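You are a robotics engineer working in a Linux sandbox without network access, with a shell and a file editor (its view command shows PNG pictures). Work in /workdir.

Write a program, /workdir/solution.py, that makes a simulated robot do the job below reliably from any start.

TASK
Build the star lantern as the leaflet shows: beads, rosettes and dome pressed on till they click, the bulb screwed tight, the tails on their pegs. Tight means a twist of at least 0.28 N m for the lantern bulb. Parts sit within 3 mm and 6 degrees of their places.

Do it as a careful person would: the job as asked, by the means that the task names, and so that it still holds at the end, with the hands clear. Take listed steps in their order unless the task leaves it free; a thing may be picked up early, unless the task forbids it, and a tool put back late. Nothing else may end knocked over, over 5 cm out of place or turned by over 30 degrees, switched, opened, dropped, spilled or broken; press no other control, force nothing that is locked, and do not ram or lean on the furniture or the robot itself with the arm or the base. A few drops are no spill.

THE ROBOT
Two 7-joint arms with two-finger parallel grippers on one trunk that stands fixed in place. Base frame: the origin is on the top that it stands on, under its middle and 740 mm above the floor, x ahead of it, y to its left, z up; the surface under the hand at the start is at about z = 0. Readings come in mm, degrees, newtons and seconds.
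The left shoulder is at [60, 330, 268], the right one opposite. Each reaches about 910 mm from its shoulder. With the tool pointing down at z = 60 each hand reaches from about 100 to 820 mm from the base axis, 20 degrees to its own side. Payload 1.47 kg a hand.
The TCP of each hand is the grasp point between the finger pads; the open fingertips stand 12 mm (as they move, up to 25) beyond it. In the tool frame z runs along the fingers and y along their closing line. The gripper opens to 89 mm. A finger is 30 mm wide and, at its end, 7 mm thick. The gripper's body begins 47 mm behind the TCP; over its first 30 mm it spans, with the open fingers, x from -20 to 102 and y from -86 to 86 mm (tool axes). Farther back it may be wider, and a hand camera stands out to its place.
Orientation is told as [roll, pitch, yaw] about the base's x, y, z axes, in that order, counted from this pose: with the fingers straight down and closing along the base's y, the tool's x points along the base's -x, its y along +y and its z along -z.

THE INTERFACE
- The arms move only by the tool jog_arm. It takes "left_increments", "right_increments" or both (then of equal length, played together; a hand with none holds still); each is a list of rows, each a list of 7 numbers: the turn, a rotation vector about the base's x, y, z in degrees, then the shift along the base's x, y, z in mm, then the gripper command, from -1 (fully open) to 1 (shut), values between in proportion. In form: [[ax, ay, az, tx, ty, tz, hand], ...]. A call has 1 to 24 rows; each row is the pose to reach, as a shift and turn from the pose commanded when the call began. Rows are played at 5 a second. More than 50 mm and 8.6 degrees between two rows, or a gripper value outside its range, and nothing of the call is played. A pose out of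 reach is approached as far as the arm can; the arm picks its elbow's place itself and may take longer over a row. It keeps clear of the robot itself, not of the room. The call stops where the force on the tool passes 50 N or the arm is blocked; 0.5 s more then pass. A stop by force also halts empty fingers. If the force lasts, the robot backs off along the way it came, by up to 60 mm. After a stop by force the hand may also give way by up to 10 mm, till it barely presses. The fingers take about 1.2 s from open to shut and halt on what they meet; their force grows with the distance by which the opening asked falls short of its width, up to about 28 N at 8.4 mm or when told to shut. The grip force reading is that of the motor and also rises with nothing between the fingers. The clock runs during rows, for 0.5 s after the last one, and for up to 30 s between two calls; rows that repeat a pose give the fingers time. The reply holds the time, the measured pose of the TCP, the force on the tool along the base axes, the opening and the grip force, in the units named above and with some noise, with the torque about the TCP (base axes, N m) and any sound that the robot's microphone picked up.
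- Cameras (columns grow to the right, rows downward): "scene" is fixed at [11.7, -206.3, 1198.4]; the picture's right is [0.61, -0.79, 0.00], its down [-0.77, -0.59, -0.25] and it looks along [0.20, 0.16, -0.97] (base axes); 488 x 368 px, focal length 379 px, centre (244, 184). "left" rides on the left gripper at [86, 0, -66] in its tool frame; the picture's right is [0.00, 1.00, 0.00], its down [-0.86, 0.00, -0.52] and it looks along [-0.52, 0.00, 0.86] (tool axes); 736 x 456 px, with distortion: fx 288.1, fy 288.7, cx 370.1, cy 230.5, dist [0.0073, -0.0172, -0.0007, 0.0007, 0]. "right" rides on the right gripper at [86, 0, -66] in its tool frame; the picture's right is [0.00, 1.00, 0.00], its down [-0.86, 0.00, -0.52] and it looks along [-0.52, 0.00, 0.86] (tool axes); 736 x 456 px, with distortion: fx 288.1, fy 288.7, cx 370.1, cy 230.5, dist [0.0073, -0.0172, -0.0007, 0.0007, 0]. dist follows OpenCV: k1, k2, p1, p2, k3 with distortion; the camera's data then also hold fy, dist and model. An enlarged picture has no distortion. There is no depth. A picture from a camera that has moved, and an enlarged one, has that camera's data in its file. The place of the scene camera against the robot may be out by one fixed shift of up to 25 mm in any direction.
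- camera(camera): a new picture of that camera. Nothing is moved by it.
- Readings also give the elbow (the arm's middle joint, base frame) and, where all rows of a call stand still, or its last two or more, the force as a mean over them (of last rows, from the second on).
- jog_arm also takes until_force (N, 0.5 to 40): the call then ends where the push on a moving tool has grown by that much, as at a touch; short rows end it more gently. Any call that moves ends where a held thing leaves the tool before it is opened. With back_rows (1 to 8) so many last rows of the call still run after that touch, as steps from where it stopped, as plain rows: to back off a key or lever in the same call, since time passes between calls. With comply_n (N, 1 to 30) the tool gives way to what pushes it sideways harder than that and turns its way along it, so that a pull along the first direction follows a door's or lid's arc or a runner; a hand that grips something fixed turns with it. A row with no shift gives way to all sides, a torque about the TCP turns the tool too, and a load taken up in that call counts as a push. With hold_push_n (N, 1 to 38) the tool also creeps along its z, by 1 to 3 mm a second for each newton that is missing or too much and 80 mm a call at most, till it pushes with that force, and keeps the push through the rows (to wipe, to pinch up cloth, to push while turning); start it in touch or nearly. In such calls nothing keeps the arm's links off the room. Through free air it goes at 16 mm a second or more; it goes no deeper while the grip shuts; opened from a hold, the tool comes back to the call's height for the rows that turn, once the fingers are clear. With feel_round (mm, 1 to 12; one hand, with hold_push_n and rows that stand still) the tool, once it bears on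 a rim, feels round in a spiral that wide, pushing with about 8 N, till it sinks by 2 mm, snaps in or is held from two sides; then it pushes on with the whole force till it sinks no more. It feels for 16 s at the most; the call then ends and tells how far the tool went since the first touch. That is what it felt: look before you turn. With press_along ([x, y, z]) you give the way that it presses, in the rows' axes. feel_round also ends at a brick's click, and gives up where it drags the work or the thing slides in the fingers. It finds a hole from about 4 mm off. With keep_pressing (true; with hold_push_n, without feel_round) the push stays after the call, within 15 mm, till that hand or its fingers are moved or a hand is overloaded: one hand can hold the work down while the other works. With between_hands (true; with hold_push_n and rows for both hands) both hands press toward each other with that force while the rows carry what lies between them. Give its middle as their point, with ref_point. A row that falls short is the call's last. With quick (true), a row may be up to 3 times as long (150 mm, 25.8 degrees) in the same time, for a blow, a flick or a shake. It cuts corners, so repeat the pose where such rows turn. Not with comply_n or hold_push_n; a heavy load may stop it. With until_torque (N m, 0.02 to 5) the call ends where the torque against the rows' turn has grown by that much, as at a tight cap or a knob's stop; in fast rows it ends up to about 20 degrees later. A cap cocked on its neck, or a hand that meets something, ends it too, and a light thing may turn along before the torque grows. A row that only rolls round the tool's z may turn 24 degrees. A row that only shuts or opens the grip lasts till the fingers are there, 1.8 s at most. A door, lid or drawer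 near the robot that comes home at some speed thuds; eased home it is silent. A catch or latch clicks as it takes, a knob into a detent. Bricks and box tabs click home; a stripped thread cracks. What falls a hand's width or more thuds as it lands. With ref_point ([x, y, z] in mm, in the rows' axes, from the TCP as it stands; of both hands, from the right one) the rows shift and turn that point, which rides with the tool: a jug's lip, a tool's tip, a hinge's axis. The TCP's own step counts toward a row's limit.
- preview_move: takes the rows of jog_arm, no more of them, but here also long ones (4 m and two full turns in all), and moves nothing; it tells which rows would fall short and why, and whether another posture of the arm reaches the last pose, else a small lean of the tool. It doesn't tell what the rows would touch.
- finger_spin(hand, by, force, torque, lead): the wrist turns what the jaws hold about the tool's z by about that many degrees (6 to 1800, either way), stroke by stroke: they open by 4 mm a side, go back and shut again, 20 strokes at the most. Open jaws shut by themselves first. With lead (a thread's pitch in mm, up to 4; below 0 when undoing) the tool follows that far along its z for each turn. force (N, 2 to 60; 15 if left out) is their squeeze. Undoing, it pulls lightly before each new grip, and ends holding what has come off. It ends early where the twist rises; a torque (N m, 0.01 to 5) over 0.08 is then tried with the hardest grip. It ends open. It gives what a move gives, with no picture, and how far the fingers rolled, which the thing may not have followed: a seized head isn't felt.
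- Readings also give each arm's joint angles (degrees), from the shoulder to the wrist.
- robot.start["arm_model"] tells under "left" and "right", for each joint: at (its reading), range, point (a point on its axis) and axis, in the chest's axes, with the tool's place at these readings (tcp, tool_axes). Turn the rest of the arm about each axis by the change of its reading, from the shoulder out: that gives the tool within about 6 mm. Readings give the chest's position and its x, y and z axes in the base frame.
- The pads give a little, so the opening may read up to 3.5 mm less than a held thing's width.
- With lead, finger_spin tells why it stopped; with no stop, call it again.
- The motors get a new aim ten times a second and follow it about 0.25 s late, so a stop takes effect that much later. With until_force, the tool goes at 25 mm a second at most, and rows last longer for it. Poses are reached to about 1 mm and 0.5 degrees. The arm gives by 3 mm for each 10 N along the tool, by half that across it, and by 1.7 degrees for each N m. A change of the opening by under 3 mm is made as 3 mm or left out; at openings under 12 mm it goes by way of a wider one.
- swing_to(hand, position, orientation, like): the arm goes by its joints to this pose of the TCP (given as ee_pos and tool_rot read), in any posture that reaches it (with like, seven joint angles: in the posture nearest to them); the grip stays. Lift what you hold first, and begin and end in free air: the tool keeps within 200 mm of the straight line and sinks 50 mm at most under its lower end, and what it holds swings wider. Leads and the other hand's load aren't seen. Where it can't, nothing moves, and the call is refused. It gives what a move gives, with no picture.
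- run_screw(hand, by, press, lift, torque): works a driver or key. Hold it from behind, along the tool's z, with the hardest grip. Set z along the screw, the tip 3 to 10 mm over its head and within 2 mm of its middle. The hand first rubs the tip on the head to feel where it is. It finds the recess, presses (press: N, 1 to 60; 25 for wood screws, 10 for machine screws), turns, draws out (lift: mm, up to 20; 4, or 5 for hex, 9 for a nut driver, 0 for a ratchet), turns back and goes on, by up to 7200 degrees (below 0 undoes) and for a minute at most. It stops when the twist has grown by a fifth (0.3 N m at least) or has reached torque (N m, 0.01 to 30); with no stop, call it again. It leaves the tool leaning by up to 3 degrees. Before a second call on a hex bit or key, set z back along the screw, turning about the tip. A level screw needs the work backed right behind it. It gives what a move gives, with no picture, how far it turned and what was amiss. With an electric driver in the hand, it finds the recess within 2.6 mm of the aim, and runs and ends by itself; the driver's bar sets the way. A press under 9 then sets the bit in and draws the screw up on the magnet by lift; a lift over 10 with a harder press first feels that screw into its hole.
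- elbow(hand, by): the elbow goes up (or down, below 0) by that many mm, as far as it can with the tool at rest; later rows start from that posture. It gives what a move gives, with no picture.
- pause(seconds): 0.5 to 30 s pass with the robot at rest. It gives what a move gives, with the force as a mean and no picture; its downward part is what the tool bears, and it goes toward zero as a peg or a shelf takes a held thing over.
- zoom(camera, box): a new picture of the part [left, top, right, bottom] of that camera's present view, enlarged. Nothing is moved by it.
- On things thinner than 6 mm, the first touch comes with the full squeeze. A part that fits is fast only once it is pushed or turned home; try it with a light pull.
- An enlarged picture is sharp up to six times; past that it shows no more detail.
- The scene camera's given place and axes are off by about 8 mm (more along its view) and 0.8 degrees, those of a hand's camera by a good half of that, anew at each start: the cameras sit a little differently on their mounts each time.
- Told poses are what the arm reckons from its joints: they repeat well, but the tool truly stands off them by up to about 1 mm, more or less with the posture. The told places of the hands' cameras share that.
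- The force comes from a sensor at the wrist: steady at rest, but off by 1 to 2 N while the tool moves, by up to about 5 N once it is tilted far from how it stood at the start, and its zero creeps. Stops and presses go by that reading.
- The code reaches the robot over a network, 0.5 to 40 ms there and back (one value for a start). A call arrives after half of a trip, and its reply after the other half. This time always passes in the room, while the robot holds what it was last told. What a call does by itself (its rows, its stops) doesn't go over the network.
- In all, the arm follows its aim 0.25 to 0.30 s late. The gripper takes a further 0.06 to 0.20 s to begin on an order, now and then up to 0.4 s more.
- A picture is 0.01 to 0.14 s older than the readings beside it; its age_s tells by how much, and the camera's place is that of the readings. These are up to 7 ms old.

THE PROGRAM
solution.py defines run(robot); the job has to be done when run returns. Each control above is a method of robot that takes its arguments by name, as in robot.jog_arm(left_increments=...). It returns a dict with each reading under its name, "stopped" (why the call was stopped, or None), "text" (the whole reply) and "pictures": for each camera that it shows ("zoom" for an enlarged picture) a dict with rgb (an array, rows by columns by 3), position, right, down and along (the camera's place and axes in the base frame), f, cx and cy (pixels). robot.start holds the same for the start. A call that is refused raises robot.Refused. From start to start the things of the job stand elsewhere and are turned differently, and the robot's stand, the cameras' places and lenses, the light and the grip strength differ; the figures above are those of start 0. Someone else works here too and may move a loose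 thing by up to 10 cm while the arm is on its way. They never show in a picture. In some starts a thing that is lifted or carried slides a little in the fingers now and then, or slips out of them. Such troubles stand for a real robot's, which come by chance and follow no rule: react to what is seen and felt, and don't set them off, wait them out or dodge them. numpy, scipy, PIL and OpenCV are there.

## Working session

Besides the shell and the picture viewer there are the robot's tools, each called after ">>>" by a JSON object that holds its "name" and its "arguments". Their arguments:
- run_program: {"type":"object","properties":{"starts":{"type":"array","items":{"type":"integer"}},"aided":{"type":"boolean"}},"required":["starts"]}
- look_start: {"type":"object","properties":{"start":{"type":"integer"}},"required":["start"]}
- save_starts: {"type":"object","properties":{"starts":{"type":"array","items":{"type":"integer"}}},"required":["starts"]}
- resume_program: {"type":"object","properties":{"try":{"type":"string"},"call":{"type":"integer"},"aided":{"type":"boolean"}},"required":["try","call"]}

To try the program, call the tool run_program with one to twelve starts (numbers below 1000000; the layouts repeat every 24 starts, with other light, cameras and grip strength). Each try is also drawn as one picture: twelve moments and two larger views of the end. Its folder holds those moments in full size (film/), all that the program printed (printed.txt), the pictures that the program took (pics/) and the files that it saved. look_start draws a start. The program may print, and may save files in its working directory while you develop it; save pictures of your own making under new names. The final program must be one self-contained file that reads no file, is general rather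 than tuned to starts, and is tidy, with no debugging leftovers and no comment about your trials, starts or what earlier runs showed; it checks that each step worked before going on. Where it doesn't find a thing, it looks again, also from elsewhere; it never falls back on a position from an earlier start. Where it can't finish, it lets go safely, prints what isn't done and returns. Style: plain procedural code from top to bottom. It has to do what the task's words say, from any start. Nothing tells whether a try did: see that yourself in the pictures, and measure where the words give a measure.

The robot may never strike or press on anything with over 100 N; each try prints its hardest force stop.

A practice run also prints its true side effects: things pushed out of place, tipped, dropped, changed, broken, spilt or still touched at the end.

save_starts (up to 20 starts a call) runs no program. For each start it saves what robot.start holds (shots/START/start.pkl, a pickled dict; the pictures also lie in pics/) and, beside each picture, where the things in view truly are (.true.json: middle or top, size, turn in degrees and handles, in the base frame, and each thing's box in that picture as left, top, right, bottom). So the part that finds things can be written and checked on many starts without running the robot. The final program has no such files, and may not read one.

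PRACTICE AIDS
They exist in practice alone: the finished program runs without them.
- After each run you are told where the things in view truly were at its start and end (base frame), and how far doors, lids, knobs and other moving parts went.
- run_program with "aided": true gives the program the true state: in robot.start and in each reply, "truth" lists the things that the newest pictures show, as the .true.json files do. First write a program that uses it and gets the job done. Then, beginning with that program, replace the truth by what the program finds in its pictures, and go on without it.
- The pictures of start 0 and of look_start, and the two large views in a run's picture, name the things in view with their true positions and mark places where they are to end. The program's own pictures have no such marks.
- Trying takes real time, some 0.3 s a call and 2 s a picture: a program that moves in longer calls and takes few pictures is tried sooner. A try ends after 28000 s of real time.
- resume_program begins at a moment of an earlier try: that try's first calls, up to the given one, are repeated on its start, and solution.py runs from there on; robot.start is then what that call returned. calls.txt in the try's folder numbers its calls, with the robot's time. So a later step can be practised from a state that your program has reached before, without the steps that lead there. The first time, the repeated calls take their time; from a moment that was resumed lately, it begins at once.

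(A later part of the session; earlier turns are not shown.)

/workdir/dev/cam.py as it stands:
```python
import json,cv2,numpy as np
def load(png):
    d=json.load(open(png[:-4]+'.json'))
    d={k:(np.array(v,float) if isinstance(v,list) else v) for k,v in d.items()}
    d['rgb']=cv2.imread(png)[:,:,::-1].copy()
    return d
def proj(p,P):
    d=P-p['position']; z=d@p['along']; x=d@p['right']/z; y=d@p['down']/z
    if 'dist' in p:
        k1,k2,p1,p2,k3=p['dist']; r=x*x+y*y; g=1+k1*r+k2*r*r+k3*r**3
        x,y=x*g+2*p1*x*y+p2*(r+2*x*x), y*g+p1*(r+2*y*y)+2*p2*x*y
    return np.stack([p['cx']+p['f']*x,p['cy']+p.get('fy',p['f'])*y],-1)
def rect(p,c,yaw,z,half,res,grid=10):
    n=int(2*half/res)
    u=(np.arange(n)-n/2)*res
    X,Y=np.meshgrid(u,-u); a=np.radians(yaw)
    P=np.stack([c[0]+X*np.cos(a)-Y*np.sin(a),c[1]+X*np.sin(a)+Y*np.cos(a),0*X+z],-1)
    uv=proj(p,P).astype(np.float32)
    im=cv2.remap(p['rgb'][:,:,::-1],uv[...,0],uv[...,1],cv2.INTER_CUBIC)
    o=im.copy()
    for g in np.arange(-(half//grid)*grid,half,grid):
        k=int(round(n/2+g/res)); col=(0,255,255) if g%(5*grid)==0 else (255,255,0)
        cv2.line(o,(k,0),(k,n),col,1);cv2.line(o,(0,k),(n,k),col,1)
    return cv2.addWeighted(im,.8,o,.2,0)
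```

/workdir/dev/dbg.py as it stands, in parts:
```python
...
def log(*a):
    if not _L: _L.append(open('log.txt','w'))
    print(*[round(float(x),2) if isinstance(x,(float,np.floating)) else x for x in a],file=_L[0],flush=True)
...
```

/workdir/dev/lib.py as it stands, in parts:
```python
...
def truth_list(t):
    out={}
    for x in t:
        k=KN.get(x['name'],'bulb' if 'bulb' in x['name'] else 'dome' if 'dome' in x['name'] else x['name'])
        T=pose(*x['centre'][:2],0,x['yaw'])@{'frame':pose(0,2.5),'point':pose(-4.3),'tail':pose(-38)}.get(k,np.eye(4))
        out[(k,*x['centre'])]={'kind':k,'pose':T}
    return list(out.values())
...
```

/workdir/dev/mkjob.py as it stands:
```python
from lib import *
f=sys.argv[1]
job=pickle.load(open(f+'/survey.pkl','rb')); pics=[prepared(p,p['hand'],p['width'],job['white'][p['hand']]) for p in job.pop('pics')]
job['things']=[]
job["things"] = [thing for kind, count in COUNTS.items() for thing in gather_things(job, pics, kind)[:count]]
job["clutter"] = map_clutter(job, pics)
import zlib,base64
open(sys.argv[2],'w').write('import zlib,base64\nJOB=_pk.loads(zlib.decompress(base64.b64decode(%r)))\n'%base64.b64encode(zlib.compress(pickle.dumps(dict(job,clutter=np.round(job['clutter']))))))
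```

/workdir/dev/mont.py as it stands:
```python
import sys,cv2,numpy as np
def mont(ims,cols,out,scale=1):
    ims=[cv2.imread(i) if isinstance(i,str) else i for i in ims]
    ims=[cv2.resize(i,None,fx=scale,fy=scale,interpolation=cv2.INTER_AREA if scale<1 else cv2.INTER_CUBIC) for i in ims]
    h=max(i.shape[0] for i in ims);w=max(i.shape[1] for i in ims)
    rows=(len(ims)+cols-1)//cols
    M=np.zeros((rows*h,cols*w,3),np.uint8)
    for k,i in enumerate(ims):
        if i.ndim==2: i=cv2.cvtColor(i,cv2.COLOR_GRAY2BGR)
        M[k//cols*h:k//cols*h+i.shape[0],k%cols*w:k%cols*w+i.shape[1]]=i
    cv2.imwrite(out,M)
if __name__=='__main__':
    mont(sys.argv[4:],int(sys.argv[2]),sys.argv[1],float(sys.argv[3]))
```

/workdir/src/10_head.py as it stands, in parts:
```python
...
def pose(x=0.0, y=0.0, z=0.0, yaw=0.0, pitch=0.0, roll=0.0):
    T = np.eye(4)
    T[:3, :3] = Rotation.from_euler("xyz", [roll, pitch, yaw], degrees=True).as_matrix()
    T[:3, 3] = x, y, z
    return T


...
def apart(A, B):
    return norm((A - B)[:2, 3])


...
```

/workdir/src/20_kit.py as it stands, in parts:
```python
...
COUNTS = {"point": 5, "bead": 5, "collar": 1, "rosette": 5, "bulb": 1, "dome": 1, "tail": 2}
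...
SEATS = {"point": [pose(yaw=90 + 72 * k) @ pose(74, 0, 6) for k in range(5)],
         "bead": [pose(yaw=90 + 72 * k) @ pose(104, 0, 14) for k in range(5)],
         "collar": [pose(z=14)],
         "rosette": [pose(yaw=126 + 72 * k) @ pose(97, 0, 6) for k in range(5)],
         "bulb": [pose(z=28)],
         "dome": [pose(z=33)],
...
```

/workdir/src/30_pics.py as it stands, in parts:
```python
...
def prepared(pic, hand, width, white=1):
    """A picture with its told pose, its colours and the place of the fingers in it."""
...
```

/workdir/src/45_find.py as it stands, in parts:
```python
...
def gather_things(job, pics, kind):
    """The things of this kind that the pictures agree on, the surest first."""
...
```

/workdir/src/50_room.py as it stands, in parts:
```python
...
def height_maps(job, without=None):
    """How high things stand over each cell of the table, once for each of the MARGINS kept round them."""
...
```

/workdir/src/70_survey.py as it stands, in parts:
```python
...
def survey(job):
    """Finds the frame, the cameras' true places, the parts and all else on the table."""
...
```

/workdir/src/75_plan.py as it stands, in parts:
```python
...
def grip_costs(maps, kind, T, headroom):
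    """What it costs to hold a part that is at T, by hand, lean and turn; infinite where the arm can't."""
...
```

```bash
cd /workdir; cat > sl.sh <<'E'
#!/bin/sh
# short log
grep -v 'camera$\|zoom$' $1/log.txt | sed 's/   # //; s/jog_ar //; s/J \[[^]]*\]//; s/\] \[[^]]*\] F/] F/; s/, / /g; s/  */ /g'
E
chmod +x sl.sh; ./sl.sh runs/016_start0 | grep -v ' w [0-9.]* 0\.[0-9] *$' | cut -c1-330
```

```text
BRING point 2 2.46 (1.8 0)
check point [-1.05 -0.85 -0. -0. 0. -0.29] 0.91
10 t21 r [340.3 29.7 34.9] F [0.2 0.2 0.4] w 12.0 28.2 
11 t24 r [331.7 -126.7 62.9] F [0.2 -0.1 -0.1] w 12.0 28.0 
held point [-0.96 0.08 1.1 ] tilt 0.32 0.91
frame [ 0.76 -0.07 0.03 0.02 -0.03 -0.06] 0.95
goal [ 330.54 -126.68 40.61]
14 t25 r [329.5 -128.0 60.6] F [-0.1 0.0 -0.5] w 12.0 27.8 
15 t26 r {'until_force': 3} [328.9 -128.0 40.8] F [0.0 -0.2 0.6] w 12.0 27.9 stopped in row 2 (right hand): FORCE; the commanded pose now lies on the row's line as far along as the tool got
touch [-1.64 -1.32 0.19]
16 t44 r {'hold_push_n': 8 'feel_round': 3} [331.4 -129.3 40.0] F [1.4 1.4 6.5] w 12.0 28.1 the right tool went since the first touch: [1.3 -2.4 -0.5]
held point [-0.18 0.1 1.2 ] tilt 0.24 0.73
frame [-1.59 1.03 0.73 0.04 -0.01 -0.22] 0.92
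seated [-1.54 -0.05 0.46]
BRING bead 2 2.65 (0 0)
check bead [-1.67 -0.31 -0. -0. 0. 0. ] 0.77
25 t55 r [451.7 -365.0 27.6] F [-0.1 -0.1 0.1] w 18.4 28.3 
26 t58 r [347.9 -101.6 54.5] F [-0.1 -0.1 0.1] w 18.4 28.4 
held bead [ 1.11 0.15 -0.41] tilt 0.49 0.98
frame [ 0.54 0.06 0.42 0.02 -0.01 0. ] 0.89
goal [ 348.87 -100.5 42.48]
29 t59 r [348.6 -101.2 54.4] F [-0.2 -0.1 -0.2] w 18.4 27.7 
30 t60 r {'until_force': 3} [349.3 -100.8 49.0] F [0.0 -0.1 0.2] w 18.4 28.2 stopped in row 1 (right hand): FORCE; the commanded pose now lies on the row's line as far along as the tool got
touch [ 0.43 -0.3 6.52]
31 t62 r [349.5 -100.9 48.0] F [0.1 -0.4 0.1] w 18.4 28.4 
32 t63 r [349.5 -100.9 47.0] F [-0.4 -0.4 0.2] w 18.4 28.7 
33 t64 r [349.4 -100.7 45.5] F [-0.2 -0.4 -0.1] w 18.4 27.7 
34 t65 r [349.3 -100.8 44.0] F [-0.4 -0.5 0.2] w 18.4 27.9 
35 t66 r [349.6 -100.9 43.1] F [-0.1 -0.3 0.2] w 18.4 27.9 
36 t67 r [349.6 -100.9 42.9] F [-1.2 -1.3 3.7] w 18.4 28.4 
37 t69 r [349.7 -100.2 42.3] F [-0.9 -2.2 7.1] w 18.4 27.2 
38 t70 r [349.7 -100.1 42.1] F [-1.9 -3.3 10.3] w 18.4 28.2 
39 t71 r [349.7 -100.1 41.9] F [-3.1 -4.5 13.9] w 18.4 28.0 
40 t72 r [350.0 -100.1 41.2] F [-4.1 -5.1 17.4] w 18.4 28.0 
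41 t73 r [350.5 -100.1 40.3] F [-4.6 -5.0 18.4] w 18.4 27.6 heard: snap
42 t74 r [350.7 -99.8 39.9] F [-3.9 -5.1 21.0] w 18.4 28.5 
43 t76 r [350.4 -99.3 39.3] F [-4.9 -6.4 25.1] w 18.4 27.5 
44 t77 r [350.4 -99.3 39.2] F [-5.9 -7.1 28.9] w 18.4 27.5 
45 t78 r [350.6 -99.2 39.1] F [-6.8 -8.3 33.0] w 18.4 28.0 
46 t79 r [349.6 -99.7 38.8] F [1.0 0.7 2.9] w 18.4 27.8 
47 t80 r [349.0 -100.4 38.9] F [-0.2 0.0 1.0] w 18.4 28.0 
48 t81 r [348.8 -100.5 39.2] F [-0.4 -0.2 -2.5] w 18.4 27.5 
49 t82 r [349.1 -101.1 41.4] F [0.0 -0.2 -2.8] w 18.4 27.6 
50 t84 r [349.2 -101.2 42.7] F [-0.1 -0.1 -2.9] w 18.4 27.8 
51 t85 r [348.9 -100.8 44.5] F [0.5 -0.1 -3.1] w 18.4 28.0 
held bead [ 1.64 -0.03 1.81] tilt 0.1 0.94
frame [-1.14 -1.49 3.78 -0.65 0.69 -0.17] 0.89
seated [-3.46 -0. -1.19]
BRING rosette 1 2.92 (0 0)
check rosette [-0.78 -0.46 0. -0. -0. -0. ] 0.94
60 t96 r [475.2 -252.0 27.1] F [0.0 -0.4 0.3] w 34.0 28.0 
61 t100 r [384.0 -153.6 61.6] F [0.2 0.0 -0.2] w 34.0 27.7 
62 t101 r [384.3 -152.6 45.9] F [-0.1 -0.2 0.1] w 34.0 28.5 
held rosette [-0.11 0.15 0.11] tilt 0.18 0.82
frame [-0.52 -0.06 0.66 -0.03 -0.07 -0.14] 0.94
goal [ 384.93 -152.21 33.11]
65 t102 r [385.1 -151.9 44.8] F [-0.1 -0.3 0.2] w 34.0 27.9 
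66 t104 r {'until_force': 3} [384.8 -151.7 39.4] F [-0.1 -0.1 -0.5] w 34.0 28.0 stopped in row 1 (right hand): FORCE; the commanded pose now lies on the row's line as far along as the tool got
touch [-0.13 0.51 6.29]
67 t105 r [384.7 -151.9 38.1] F [-0.1 -0.2 -0.1] w 34.0 27.6 
68 t106 r [384.6 -151.7 37.3] F [-0.2 -0.2 -0.2] w 34.0 27.6 
69 t107 r [384.6 -152.0 35.8] F [0.0 -0.2 -0.2] w 34.0 27.4 
70 t108 r [384.6 -152.2 34.3] F [-0.1 -0.2 -0.1] w 34.0 28.2 
71 t109 r [385.0 -151.9 34.2] F [-0.4 -0.9 3.3] w 34.0 27.9 
72 t111 r [385.3 -151.6 34.1] F [-2.7 -2.4 8.1] w 34.0 27.9 
73 t112 r [385.4 -151.6 34.0] F [-4.5 -3.5 15.3] w 34.0 27.9 
74 t113 r [385.5 -151.6 33.0] F [-4.9 -2.8 16.0] w 34.0 27.9 heard: snap
75 t114 r [385.8 -151.4 32.9] F [-6.0 -3.3 19.2] w 34.0 27.6 
76 t115 r [386.0 -151.1 32.3] F [-6.0 -4.2 21.0] w 34.0 28.2 
77 t116 r [386.4 -151.0 30.9] F [-6.2 -4.5 21.4] w 34.0 27.4 
78 t118 r [386.4 -151.0 30.7] F [-7.2 -4.4 25.7] w 34.0 27.6 
79 t119 r [386.5 -150.9 30.6] F [-8.6 -5.1 29.3] w 34.0 28.2 
80 t120 r [388.1 -150.0 30.5] F [-7.3 -3.8 30.7] w 34.0 28.2 
81 t121 r [385.3 -151.4 30.4] F [1.0 1.3 2.6] w 34.0 27.5 
82 t122 r [384.3 -152.3 30.5] F [-0.6 0.0 0.5] w 34.0 27.8 
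83 t123 r [384.6 -152.6 31.2] F [-0.4 -0.2 -2.5] w 34.0 27.6 
84 t124 r [384.7 -152.3 33.4] F [-0.2 0.1 -3.1] w 34.0 28.2 
85 t126 r [384.7 -152.3 34.6] F [-0.2 0.0 -3.8] w 34.0 27.8 
86 t127 r [384.7 -152.4 35.5] F [0.0 0.0 -3.5] w 34.0 27.7 
held rosette [-0.08 -0. 3.24] tilt 0.87 0.8
frame [-0.32 0.71 3.74 -0.28 0.68 0.14] 0.83
seated [0.09 0.44 1.37]
BRING bead 1 2.34 (1.5 1.2)
check bead [-2.02 0.63 -0. -0. 0. -0. ] 0.93
95 t138 r [469.8 -462.1 28.0] F [-0.1 -0.2 0.3] w 18.8 27.5 
96 t141 r [396.3 -215.2 54.3] F [0.1 -0.1 0.1] w 18.8 28.1 
held bead [ 1.03 0.06 -0.24] tilt 0.43 0.92
frame [-0. -0.47 0.8 -0.07 -0.08 -0. ] 0.96
goal [ 397.08 -213.6 42.07]
99 t142 r [396.4 -215.4 54.4] F [-0.1 -0.2 0.1] w 18.8 28.4 
100 t143 r {'until_force': 3} [396.7 -215.2 49.3] F [-0.4 -0.1 0.1] w 18.8 27.9 stopped in row 1 (right hand): FORCE; the commanded pose now lies on the row's line as far along as the tool got
touch [-0.38 -1.6 7.23]
101 t147 r {'hold_push_n': 25 'feel_round': 3} [397.5 -214.9 40.4] F [-0.7 -0.5 0.5] w 18.8 28.4 the right tool went since the first touch: [0.5 -0.1 -8.5] | heard: snap | stopped in row 3 (right hand): it sank and bears again or is held from two sides; the commanded pose is now the measured one
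102 t148 r [397.6 -214.8 40.4] F [-1.0 -0.3 0.2] w 18.8 27.4 
held bead [1.53 0.02 0.42] tilt 0.27 0.96
frame [-1.97 1.38 0.68 -0.08 -0.05 -0.06] 0.97
seated [-2.97 -0.98 -1.55]
BRING rosette 2 2.76 (1.5 1.2)
check rosette [-1.58 0.76 0. 0. 0. -0. ] 0.97
111 t159 r [419.8 -493.6 27.1] F [0.1 -0.1 0.7] w 33.2 27.9 
112 t164 r [290.6 -93.2 45.6] F [-0.2 0.0 -0.3] w 33.2 27.9 
held rosette [0.16 0.14 0.24] tilt 0.18 0.82
frame [-0.32 0.52 0.36 -0. -0.15 0.07] 0.92
goal [291.22 -93.62 32.79]
115 t165 r [289.4 -94.3 44.5] F [0.1 -0.3 -0.1] w 33.2 28.5 
116 t166 r {'until_force': 3} [289.2 -93.5 34.1] F [0.3 -0.4 1.8] w 33.2 27.7 stopped in row 2 (right hand): FORCE; the commanded pose now lies on the row's line as far along as the tool got
touch [-2.02 0.12 1.31]
117 t183 r {'hold_push_n': 25 'feel_round': 3} [290.8 -95.0 33.9] F [2.3 0.7 8.2] w 33.2 28.1 the right tool went since the first touch: [1.4 -2.2 0.0]
118 t184 r [290.8 -94.9 33.9] F [2.2 0.6 8.3] w 33.2 28.1 
held rosette [-0.68 0.03 0.97] tilt 0.35 0.81
frame [-0.25 1.76 0.36 0.01 -0.13 -0.21] 0.91
seated [-0.05 0.55 2. ]
BRING bulb 0 0.51 (0 0)
check bulb [-0.97 -0.99 0. 0. -0. 0. ] 0.9
127 t196 r [355.3 -397.1 43.6] F [-0.5 -0.1 0.3] w 26.8 28.5 
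128 t199 r [297.5 -192.5 89.2] F [-0.1 0.1 -0.1] w 26.8 27.7 
held bulb [-0.3 0.02 0.57] tilt 0.31 0.99
frame [ 0.85 -0.84 0.41 -0.01 -0.13 0.2 ] 0.98
goal [ 296.6 -191.23 71.56]
131 t200 r [297.0 -191.8 86.7] F [-0.1 -0.1 -0.3] w 26.8 27.7 
132 t202 r {'until_force': 3} [296.7 -190.7 76.8] F [0.3 -0.5 0.6] w 26.8 27.9 stopped in row 1 (right hand): FORCE; the commanded pose now lies on the row's line as far along as the tool got
touch [0.1 0.53 5.24]
133 t221 finger r {'by': 300 'force': 20 'torque': 0.07 'lead': 3} [297.5 -191.2 74.2] F [-0.1 -0.2 0.0] w 40.8 0.1 fingers rolled: 300.0 | strokes: 3
held bulb [0.63 0.21 0.47] tilt 0.25 0.79
frame [ 0.12 -0.3 0.26 -0.22 -0.2 -2.75] 0.97
136 t248 finger r {'by': 300 'force': 20 'torque': 0.07 'lead': 3} [297.6 -191.6 70.8] F [0.2 -0.3 0.1] w 40.4 0.2 fingers rolled: 300.0 | strokes: 3
held bulb [ 1.43 -0.36 -0.32] tilt 0.7 0.62
frame [-0.52 0.34 0.61 -0.08 -0.24 -1.24] 0.95
139 t285 finger r {'by': 300 'force': 20 'torque': 0.07 'lead': 3} [296.8 -192.1 68.2] F [0.3 -0.1 0.2] w 40.4 0.1 fingers rolled: 272.0 | strokes: 5 | stopped: the twist at the wrist rose to the torque asked for
held bulb [-1.32 0.18 2.05] tilt 0.34 0.89
frame [ 1.11 1.22 0.58 0.02 -0.15 -1.9 ] 0.94
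142 t297 finger r {'by': 300 'force': 20 'torque': 0.07 'lead': 3} [296.9 -192.5 68.1] F [0.3 -0.2 0.3] w 40.4 0.0 fingers rolled: 0.0 | strokes: 2 | stopped: the twist at the wrist rose to the torque asked for
held bulb [-0.13 0.05 0.05] tilt 0.21 0.86
frame [ 0.06 0.62 0.7 0.03 -0.14 -1.8 ] 0.91
```

```bash
cd /workdir
grep -o 'r .*J \[[^]]*\]' runs/016_start0/log.txt | grep -o 'J \[[^]]*\]' | awk '{gsub(/[][J]/,""); if (($3-p)^2>60) printf "(%s %s %s) ", $1,$2,$3; p=$3}'; echo; grep finger_ runs/016_start0/log.txt | head -1 | cut -c1-200; grep '# 13[236] \|# 139' runs/016_start0/log.txt | grep -o '\] \[[^]]*\] F'
cat > dev/t10.py <<'E'
from lib import *
job=pickle.load(open('/workdir/runs/014_start0/job.pkl','rb'))
job['things']=[t for t in job['things'] if t['kind']=='point']
maps=height_maps(job)
print([grip_costs(maps,'bead',job['frame']@s,50).min() for s in SEATS['bead']], grip_costs(maps,'bead',pose(471,-460),50).min())
for f in sorted(glob.glob('/workdir/runs/013_*')):
    s=int(f.split('start')[1]); tr=truth_list(pickle.load(open(glob.glob(f'/workdir/runs/00[78]_start{s+24}')[0]+'/truth.pkl','rb')))
    job=pickle.load(open(f+'/survey.pkl','rb')); pics=[prepared(p,p['hand'],p['width'],job['white'][p['hand']]) for p in job.pop('pics')]
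    T=[t for kind, count in COUNTS.items() for t in gather_things(job, pics, kind)[:count]]
    print(s,[t['kind'][0]+'%.0f'%min([apart(t['pose'],u['pose']) for u in T if u['kind']==t['kind']]) for t in tr])
E
python3 dev/t10.py
```

```text
(26 6 12) (-80 -15 -1) (-20 -30 46) (-12 19 66) (-4 25 56) (-71 19 104) (-62 13 94) (-81 25 115) (-97 28 92) (-84 27 76) (-50 18 85) (-67 23 105) (-72 37 86) (-64 38 75) (-65 6 92) (-46 8 72) (-81 15 108) (-98 35 83) (-90 36 72) (-75 28 89) (-86 31 103) (-115 33 91) (-106 34 79) (-82 6 126) (-84 20 126) (-124 54 112) (-122 51 104) (-117 47 95) (-91 48 115) (-100 34 122) (-90 43 112) 
] [0.2, 0.0, -146.4] F
] [0.3, 0.1, 93.7] F
] [0.6, -0.1, 153.6] F
] [0.1, -0.6, -131.1] F
[np.float64(6.863575408925278), np.float64(2.311200536865748), np.float64(2.250533985329021), np.float64(6.782404571449992), np.float64(11.261793597258082)] 0.17609623426526377Traceback (most recent call last):
  File "/workdir/dev/t10.py", line 10, in <module>
    print(s,[t['kind'][0]+'%.0f'%min([apart(t['pose'],u['pose']) for u in T if u['kind']==t['kind']]) for t in tr])
                                 ~~~^^^^^^^^^^^^^^^^^^^^^^^^^^^^^^^^^^^^^^^^^^^^^^^^^^^^^^^^^^^^^^^^^
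ValueError: min() iterable argument is empty
```

```bash
cd /workdir && ls -la . src dev && wc -l src/*.py
```

```text
.:
total 120
drwxr-xr-x  9 agent agent  4096 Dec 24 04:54 .
drwxr-xr-x 22 root  root   4096 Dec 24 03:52 ..
drwxr-xr-x  2 agent agent  4096 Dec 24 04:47 __pycache__
drwxr-xr-x  2 agent agent  4096 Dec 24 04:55 dev
-rwxr-xr-x  1 agent agent   155 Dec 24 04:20 mk.sh
drwxr-xr-x  2 agent agent  4096 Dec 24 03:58 pics
drwxr-xr-x 44 agent agent  4096 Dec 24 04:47 runs
drwxr-xr-x 26 agent agent  4096 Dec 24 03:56 shots
-rwxr-xr-x  1 agent agent   150 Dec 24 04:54 sl.sh
-rw-r--r--  1 agent agent 73158 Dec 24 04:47 solution.py
drwxr-xr-x  2 agent agent  4096 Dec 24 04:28 src
drwxr-xr-x  3 agent agent  4096 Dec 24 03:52 start0

dev:
total 164972
drwxr-xr-x 2 agent agent     4096 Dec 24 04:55 .
drwxr-xr-x 9 agent agent     4096 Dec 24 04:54 ..
-rw-r--r-- 1 agent agent 84393843 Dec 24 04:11 D.pkl
-rw-r--r-- 1 agent agent 84399000 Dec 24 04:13 D2.pkl
-rw-r--r-- 1 agent agent     2001 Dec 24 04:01 base.py
-rw-r--r-- 1 agent agent     1126 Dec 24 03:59 cam.py
-rw-r--r-- 1 agent agent     1636 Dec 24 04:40 dbg.py
-rw-r--r-- 1 agent agent    22129 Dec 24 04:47 job0.py
-rw-r--r-- 1 agent agent     2042 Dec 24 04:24 leaf.pkl
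-rw-r--r-- 1 agent agent     1513 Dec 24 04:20 lib.py
-rw-r--r-- 1 agent agent      548 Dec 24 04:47 mkjob.py
-rw-r--r-- 1 agent agent      669 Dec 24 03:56 mont.py
-rw-r--r-- 1 agent agent     1248 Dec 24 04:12 rv.py
-rw-r--r-- 1 agent agent     2355 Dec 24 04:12 t1.py
-rw-r--r-- 1 agent agent      826 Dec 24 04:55 t10.py
-rw-r--r-- 1 agent agent     3646 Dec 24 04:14 t2.py
-rw-r--r-- 1 agent agent      724 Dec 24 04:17 t3.py
-rw-r--r-- 1 agent agent      860 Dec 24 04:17 t4.py
-rw-r--r-- 1 agent agent     1242 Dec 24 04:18 t5.py
-rw-r--r-- 1 agent agent      782 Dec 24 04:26 t6.py
-rw-r--r-- 1 agent agent     1605 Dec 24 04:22 t7.py
-rw-r--r-- 1 agent agent      865 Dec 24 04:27 t8.py
-rw-r--r-- 1 agent agent     1135 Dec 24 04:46 t9.py
-rw-r--r-- 1 agent agent     3421 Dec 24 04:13 v0.py
-rw-r--r-- 1 agent agent     2389 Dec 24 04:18 white.pkl
-rw-r--r-- 1 agent agent      117 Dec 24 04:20 x1.py
-rw-r--r-- 1 agent agent     2243 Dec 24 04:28 x2.py
-rw-r--r-- 1 agent agent      469 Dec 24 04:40 x3.py
-rw-r--r-- 1 agent agent      908 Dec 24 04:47 x4.py
-rw-r--r-- 1 agent agent     1788 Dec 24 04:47 xc.py

src:
total 80
drwxr-xr-x 2 agent agent 4096 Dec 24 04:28 .
drwxr-xr-x 9 agent agent 4096 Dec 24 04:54 ..
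-rw-r--r-- 1 agent agent 1655 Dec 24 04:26 10_head.py
-rw-r--r-- 1 agent agent 4913 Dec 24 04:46 20_kit.py
-rw-r--r-- 1 agent agent 5141 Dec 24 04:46 30_pics.py
-rw-r--r-- 1 agent agent 8302 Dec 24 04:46 40_fit.py
-rw-r--r-- 1 agent agent 4450 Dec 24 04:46 45_find.py
-rw-r--r-- 1 agent agent 7159 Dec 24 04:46 50_room.py
-rw-r--r-- 1 agent agent 4915 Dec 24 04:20 60_move.py
-rw-r--r-- 1 agent agent 4073 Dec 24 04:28 70_survey.py
-rw-r--r-- 1 agent agent 3909 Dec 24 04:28 75_plan.py
-rw-r--r-- 1 agent agent 1895 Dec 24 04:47 80_work.py
-rw-r--r-- 1 agent agent  285 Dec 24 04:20 90_run.py
   71 src/10_head.py
   95 src/20_kit.py
  119 src/30_pics.py
  151 src/40_fit.py
   79 src/45_find.py
  135 src/50_room.py
  105 src/60_move.py
   87 src/70_survey.py
   75 src/75_plan.py
   51 src/80_work.py
    6 src/90_run.py
  974 total
```

```bash
cd /workdir && cat src/10_head.py src/20_kit.py src/30_pics.py
```

```text
"""Builds the star lantern: points, beads, collar, rosettes, bulb, dome and tails, in the leaflet's order.

Lengths are in mm and angles in degrees; a pose is a 4 x 4 matrix in the base frame. All that the
program has found out so far is kept in one dict, `job`.
"""
import itertools

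import cv2
import numpy as np
from numpy.linalg import inv, norm
from scipy.ndimage import binary_fill_holes, gaussian_filter1d
from scipy.optimize import least_squares
from scipy.spatial.transform import Rotation


# ---------------------------------------------------------------- poses

def pose(x=0.0, y=0.0, z=0.0, yaw=0.0, pitch=0.0, roll=0.0):
    T = np.eye(4)
    T[:3, :3] = Rotation.from_euler("xyz", [roll, pitch, yaw], degrees=True).as_matrix()
    T[:3, 3] = x, y, z
    return T


def from_vector(v):
    """The pose of a shift v[:3] and a rotation vector v[3:6]."""
    T = np.eye(4)
    T[:3, :3] = cv2.Rodrigues(np.radians(np.array(v[3:6], float)))[0]
    T[:3, 3] = v[:3]
    return T


def to_vector(T):
    return np.r_[T[:3, 3], Rotation.from_matrix(T[:3, :3]).as_rotvec(degrees=True)]


def apply(T, points):
    return np.asarray(points, float) @ T[:3, :3].T + T[:3, 3]


def raised(T, by):
    T = T.copy()
    T[2, 3] += by
    return T


def at_height(T, z):
    return raised(T, z - T[2, 3])


def apart(A, B):
    return norm((A - B)[:2, 3])


def heading(v):
    return np.degrees(np.arctan2(v[1], v[0]))


def tilt(T):
    return np.degrees(np.arccos(np.clip(T[2, 2], -1, 1)))


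def wrap(angle):
    return (angle + 180) % 360 - 180


def circle(angles):
    a = np.radians(angles)
    return np.stack([np.cos(a), np.sin(a), 0 * a], -1)


# ---------------------------------------------------------------- the kit

def lathe(*profile):
    """Corners of a round body, from (radius, height) pairs."""
    return np.vstack([r * circle(np.arange(0, 360, 7.5)) + [0, 0, z] for r, z in profile])


def slab(low, high, *half):
    """Corners of a flat body, from (x, half width) pairs."""
    return np.array([[x, s * y, z] for x, y in half for s in (1, -1) for z in (low, high)], float)


# Each thing is a union of convex bodies, with its origin on its underside where it is gripped.
BODIES = {
    "point": [slab(0, 8, (-41.6, 20), (-27.7, 30.4), (52.5, 3.55)), slab(8, 19, (-17.5, 6), (16.5, 6))],
    "bead": [lathe((9.5, 0), (9.5, 12.1), (7.1, 15.7), (0, 17.2))],
    "collar": [lathe((49, 0), (49, 3.1)), lathe((25, 3.1), (25, 18))],
    "rosette": [lathe((17, 0), (16.6, 12), (13.2, 14.9), (0, 18))],
    "bulb": [lathe((11, 15), (13.5, 18), (13.5, 35), (11, 42), (5, 46)), lathe((4, 0), (6.75, 3), (6.75, 15))],
    "dome": [lathe((23.6, 10), (25.5, 22), (24.5, 36), (16.5, 47), (8, 51.2)), lathe((23.55, 0), (23.6, 10))],
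    "tail": [slab(0, 9.3, (-16, 10), (16, 10)), slab(0, 13.5, (16, 8), (30, 8)), slab(0, 5.5, (30, 8.7), (90, 17.85))],
    "spool": [lathe((21, 0), (21, 20))],
}
BULB_TOP = lathe((13.5, 28), (13.5, 35), (11, 42), (5, 46))      # lower down the glass takes the table's colour
HOLES = {"point": [(-32, 8, 3.77), (30, 8, 3.77)], "tail": [(-7, 9.3, 3.78), (7, 9.3, 3.78)],
         "collar": [(0, 18, 19.75)], "spool": [(0, 20, 8)]}        # x, z, radius
COUNTS = {"point": 5, "bead": 5, "collar": 1, "rosette": 5, "bulb": 1, "dome": 1, "tail": 2}
ROUND = ("bead", "collar", "rosette", "bulb", "dome", "spool")
# The least and most hue (-90 to 270) and the least saturation of each colour.
COLOURS = {"point": (-14, 15, 0.2), "bead": (38, 64, 0.55), "collar": (200, 250, 0.17), "rosette": (95, 165, 0.2),
           "dome": (17, 37, 0.76), "tail": (-70, -16, 0.17), "gold": (5, 64, 0.66), "wood": (12, 40, 0.1)}
# Where each kind is gripped: how far along its x, how high the fingertips stay, and its width there.
GRIPS = {"point": (0, 10.5, 12), "bead": (0, 2.5, 19), "collar": (0, 5.5, 50), "rosette": (0, 2.5, 34),
         "bulb": (0, 19, 27), "dome": (0, 14, 51), "tail": (4, 2, 20)}
# The places on the frame, and the height at which a part on its way down first meets its peg.
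SEATS = {"point": [pose(yaw=90 + 72 * k) @ pose(74, 0, 6) for k in range(5)],
         "bead": [pose(yaw=90 + 72 * k) @ pose(104, 0, 14) for k in range(5)],
         "collar": [pose(z=14)],
         "rosette": [pose(yaw=126 + 72 * k) @ pose(97, 0, 6) for k in range(5)],
         "bulb": [pose(z=28)],
         "dome": [pose(z=33)],
         "tail": [pose(x, -130, 6, -90) for x in (-80, 80)]}
ENTRIES = {"point": 23, "bead": 23, "collar": 41, "rosette": 15, "bulb": 41, "dome": 76, "tail": 20}


def radius_of(kind):
    return norm(np.vstack(BODIES[kind])[:, :2], axis=1).max()


def height_of(kind):
    return np.vstack(BODIES[kind])[:, 2].max()


def frame_edges():
    """Points on the edges of the frame's flat top and their outward normals; its tabs point along -y."""
    points, normals = [], []

    def arc(centre, radius, angles, side):
        points.append(centre + np.reshape(radius, (-1, 1)) * circle(angles))
        normals.append(side * circle(angles))

    def line(a, b, normal, count):
        points.append(np.linspace(a, b, count))
        normals.append(np.tile(normal, (count, 1)))

    def rim(radius, angles, side):
        arc(0, radius * np.cos(np.radians(4.5)) / np.cos(np.radians(angles % 9 - 4.5)), angles, side)

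    angles = np.arange(0, 360, 1.5)
    rim(136.87, angles[abs(abs(angles - 270) - 36) > 9], 1)
    for k in range(10):
        a = 90 + 36 * k
        out = circle(a)
        rim(127.13, a + np.arange(6, 31, 1.5), -1)
        arc(0, 49.55, a + np.arange(13, 24, 2.5), 1)
        for s in (1, -1):
            side = circle(a + 90 * s)
            for r0, r1, half, count in [(54, 84, 4.68, 10), (110, 123, 4.68, 6)] if k % 2 else [(54, 123, 7.68, 20)]:
                line(r0 * out + half * side, r1 * out + half * side, side, count)
            if k % 2:
                arc(97 * out, 10.83, a + s * np.arange(45, 136, 18), 1)
    for s in (1, -1):
        line([s * 90.7, -108, 0], [s * 90.7, -139, 0], [s, 0, 0], 10)
        line([s * 69.2, -123, 0], [s * 69.2, -139, 0], [-s, 0, 0], 6)
        line([s * 72, -142.7, 0], [s * 88, -142.7, 0], [0, -1, 0], 6)
    return np.vstack(points) + [0, 0, 6], np.vstack(normals)


FRAME_POINTS, FRAME_NORMALS = frame_edges()
FRAME_BODIES = [lathe((137, 6)), lathe((19, 41))]
FRAME_BODIES += [apply(pose(x, -130, 0, 90), slab(0, z, (-h, w), (h, w)))
                 for x in (-80, 80) for z, h, w in ((6, 13, 11), (20, 10, 3))]
FRAME_BODIES += [lathe((3.5, z)) + r * circle(a + 72 * k) for k in range(5) for r, a, z in ((104, 90, 23), (97, 126, 15))]


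# ---------------------------------------------------------------- pictures

DOWN = np.diag([-1.0, 1.0, -1.0, 1.0])      # the tool with its fingers straight down
MOUNT = pose(86.5, 0, -66, pitch=-31.15) @ pose(yaw=90)      # a hand's camera in its tool frame, as built


def finger_length(width):
    """How far the fingertips stand beyond the TCP at this opening."""
    return np.interp(width, [0, 11, 22, 35.5, 53.6, 71.6, 89], [24.2, 25, 25, 24.1, 22, 18.3, 12.1])


def prepared(pic, hand, width, white=1):
    """A picture with its told pose, its colours and the place of the fingers in it."""
    pic = dict(pic, hand=hand, width=width, told=np.eye(4), masks={})
    pic["told"][:3, :3] = Rotation.from_matrix(np.array([pic["right"], pic["down"], pic["along"]]).T).as_matrix()
    pic["told"][:3, 3] = pic["position"]
    rgb = np.float32(pic["rgb"] / 255 / white)
    pic["light"] = rgb ** 2.2
    hue, pic["sat"], pic["val"] = cv2.split(cv2.cvtColor(cv2.GaussianBlur(rgb, (0, 0), 0.8), cv2.COLOR_RGB2HSV))
    pic["hue"] = (hue + 90) % 360 - 90
    tip, half = finger_length(width), width / 2
    sections = [(0, 0), (7, 0), (7, 20), (0, 20)], [(0, 19), (14, 19), (14, 50), (0, 50)], [(0, 38), (22, 38), (60, 80), (0, 80)]
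    fingers = [[[x, s * (half + y), tip - z] for x in (-14.5, 14.5) for y, z in section]
               for s in (1, -1) for section in sections]
    pic["fingers"] = [apply(inv(MOUNT), finger) for finger in fingers]
    return pic


def camera_pose(job, pic):
    return pic["told"] @ job["fix"][pic["hand"]]


def pixels(pic, points):
    """Where points, given in the camera's frame, show in the picture."""
    depth = np.maximum(points[..., 2], 1)
    x, y = points[..., 0] / depth, points[..., 1] / depth
    if "dist" in pic:
        k1, k2, p1, p2, k3 = pic["dist"]
        r = np.minimum(x * x + y * y, 3)
        gain, near = 1 + k1 * r + k2 * r ** 2 + k3 * r ** 3, r < 3
        x, y = (x * gain + near * (2 * p1 * x * y + p2 * (r + 2 * x * x)),
                y * gain + near * (2 * p2 * x * y + p1 * (r + 2 * y * y)))
    return np.stack([pic["cx"] - 0.5 + pic["f"] * x, pic["cy"] - 0.5 + pic.get("fy", pic["f"]) * y], -1)


def point_at(job, pic, uv, height):
    """The point at this height that shows at pixel uv."""
    ray = np.array([0.0, 0.0, 1.0])
    for _ in range(6):
        ray[:2] += (uv - pixels(pic, 100 * ray)) / pic["f"]
    eye = camera_pose(job, pic)
    ray = eye[:3, :3] @ ray
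    return eye[:3, 3] + ray * (height - eye[2, 3]) / min(ray[2], -0.01)


def sample(image, uv, outside=0.0):
    """The image's values at the pixels uv (rows by columns by 2, or a plain list)."""
    grid = np.clip(uv, -50, 5000).astype(np.float32)
    if grid.ndim == 2:
        return sample(image, grid[None], outside)[0]
    return cv2.remap(np.asarray(image, np.float32), grid, None, cv2.INTER_LINEAR, borderValue=outside)


def disc(radius):
    return cv2.getStructuringElement(cv2.MORPH_ELLIPSE, (2 * radius + 1, 2 * radius + 1))


def grown(mask, by):
    return cv2.dilate(np.uint8(mask), disc(by)) > 0


def bridged(mask, by):
    return ~grown(~grown(mask, by), by)


def shadow(pic, bodies, M):
    """The pixels covered by convex bodies at the pose M in the camera's frame."""
    mask = np.zeros(pic["hue"].shape, np.uint8)
    for body in bodies:
        corners = apply(M, body)
        corners = corners[corners[:, 2] > 10]
        if len(corners) > 2:
            hull = cv2.convexHull(np.round(np.clip(pixels(pic, corners), -4000, 4000) * 4).astype(np.int32))
            cv2.fillConvexPoly(mask, hull, 1, shift=2)
    return mask > 0


def finger_mask(job, pic):
    return grown(shadow(pic, pic["fingers"], inv(job["fix"][pic["hand"]])), 3 + int(pic["f"] / 400))


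def colour_mask(pic, kind):
    """The pixels that have this kind's colour."""
    if kind not in pic["masks"]:
        pic["masks"][kind] = new_colour_mask(pic, kind)
    return pic["masks"][kind]


def new_colour_mask(pic, kind):
    if kind in ("bulb", "frame"):
        blue = cv2.GaussianBlur(pic["light"][..., 2], (0, 0), 0.8)
        size = int(pic["f"] / 5) | 1
        ground = cv2.morphologyEx(blue, cv2.MORPH_OPEN, np.ones((size, size), np.uint8))
        return (pic["sat"] < 0.26) & (pic["val"] > 0.22) & ((blue > 1.9 * ground) | (pic["sat"] < 0.1))
    if kind == "paper":
        return bridged((pic["sat"] < 0.22) & (pic["val"] > 0.2), 8)
    if kind == "clutter":
        around = cv2.medianBlur(np.uint8(255 * pic["val"].clip(0, 1)), 41) / 255
        odd = ~colour_mask(pic, "wood") | colour_mask(pic, "paper") | colour_mask(pic, "dome") | (pic["val"] < 0.72 * around)
        return grown(bridged(odd, 8), 1)
    low, high, saturation = COLOURS[kind]
    mask = (pic["hue"] > low) & (pic["hue"] < high) & (pic["sat"] > saturation) & (pic["sat"] * pic["val"] > 0.04)
    if kind in ("point", "tail"):
        count, labels = cv2.connectedComponents(np.uint8(bridged(mask | colour_mask(pic, "gold"), 2)))
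        share = np.bincount(labels[mask], minlength=count) / np.bincount(labels.ravel(), minlength=count).clip(1)
        return (share > 0.4)[labels] & (labels > 0)
    return mask
```

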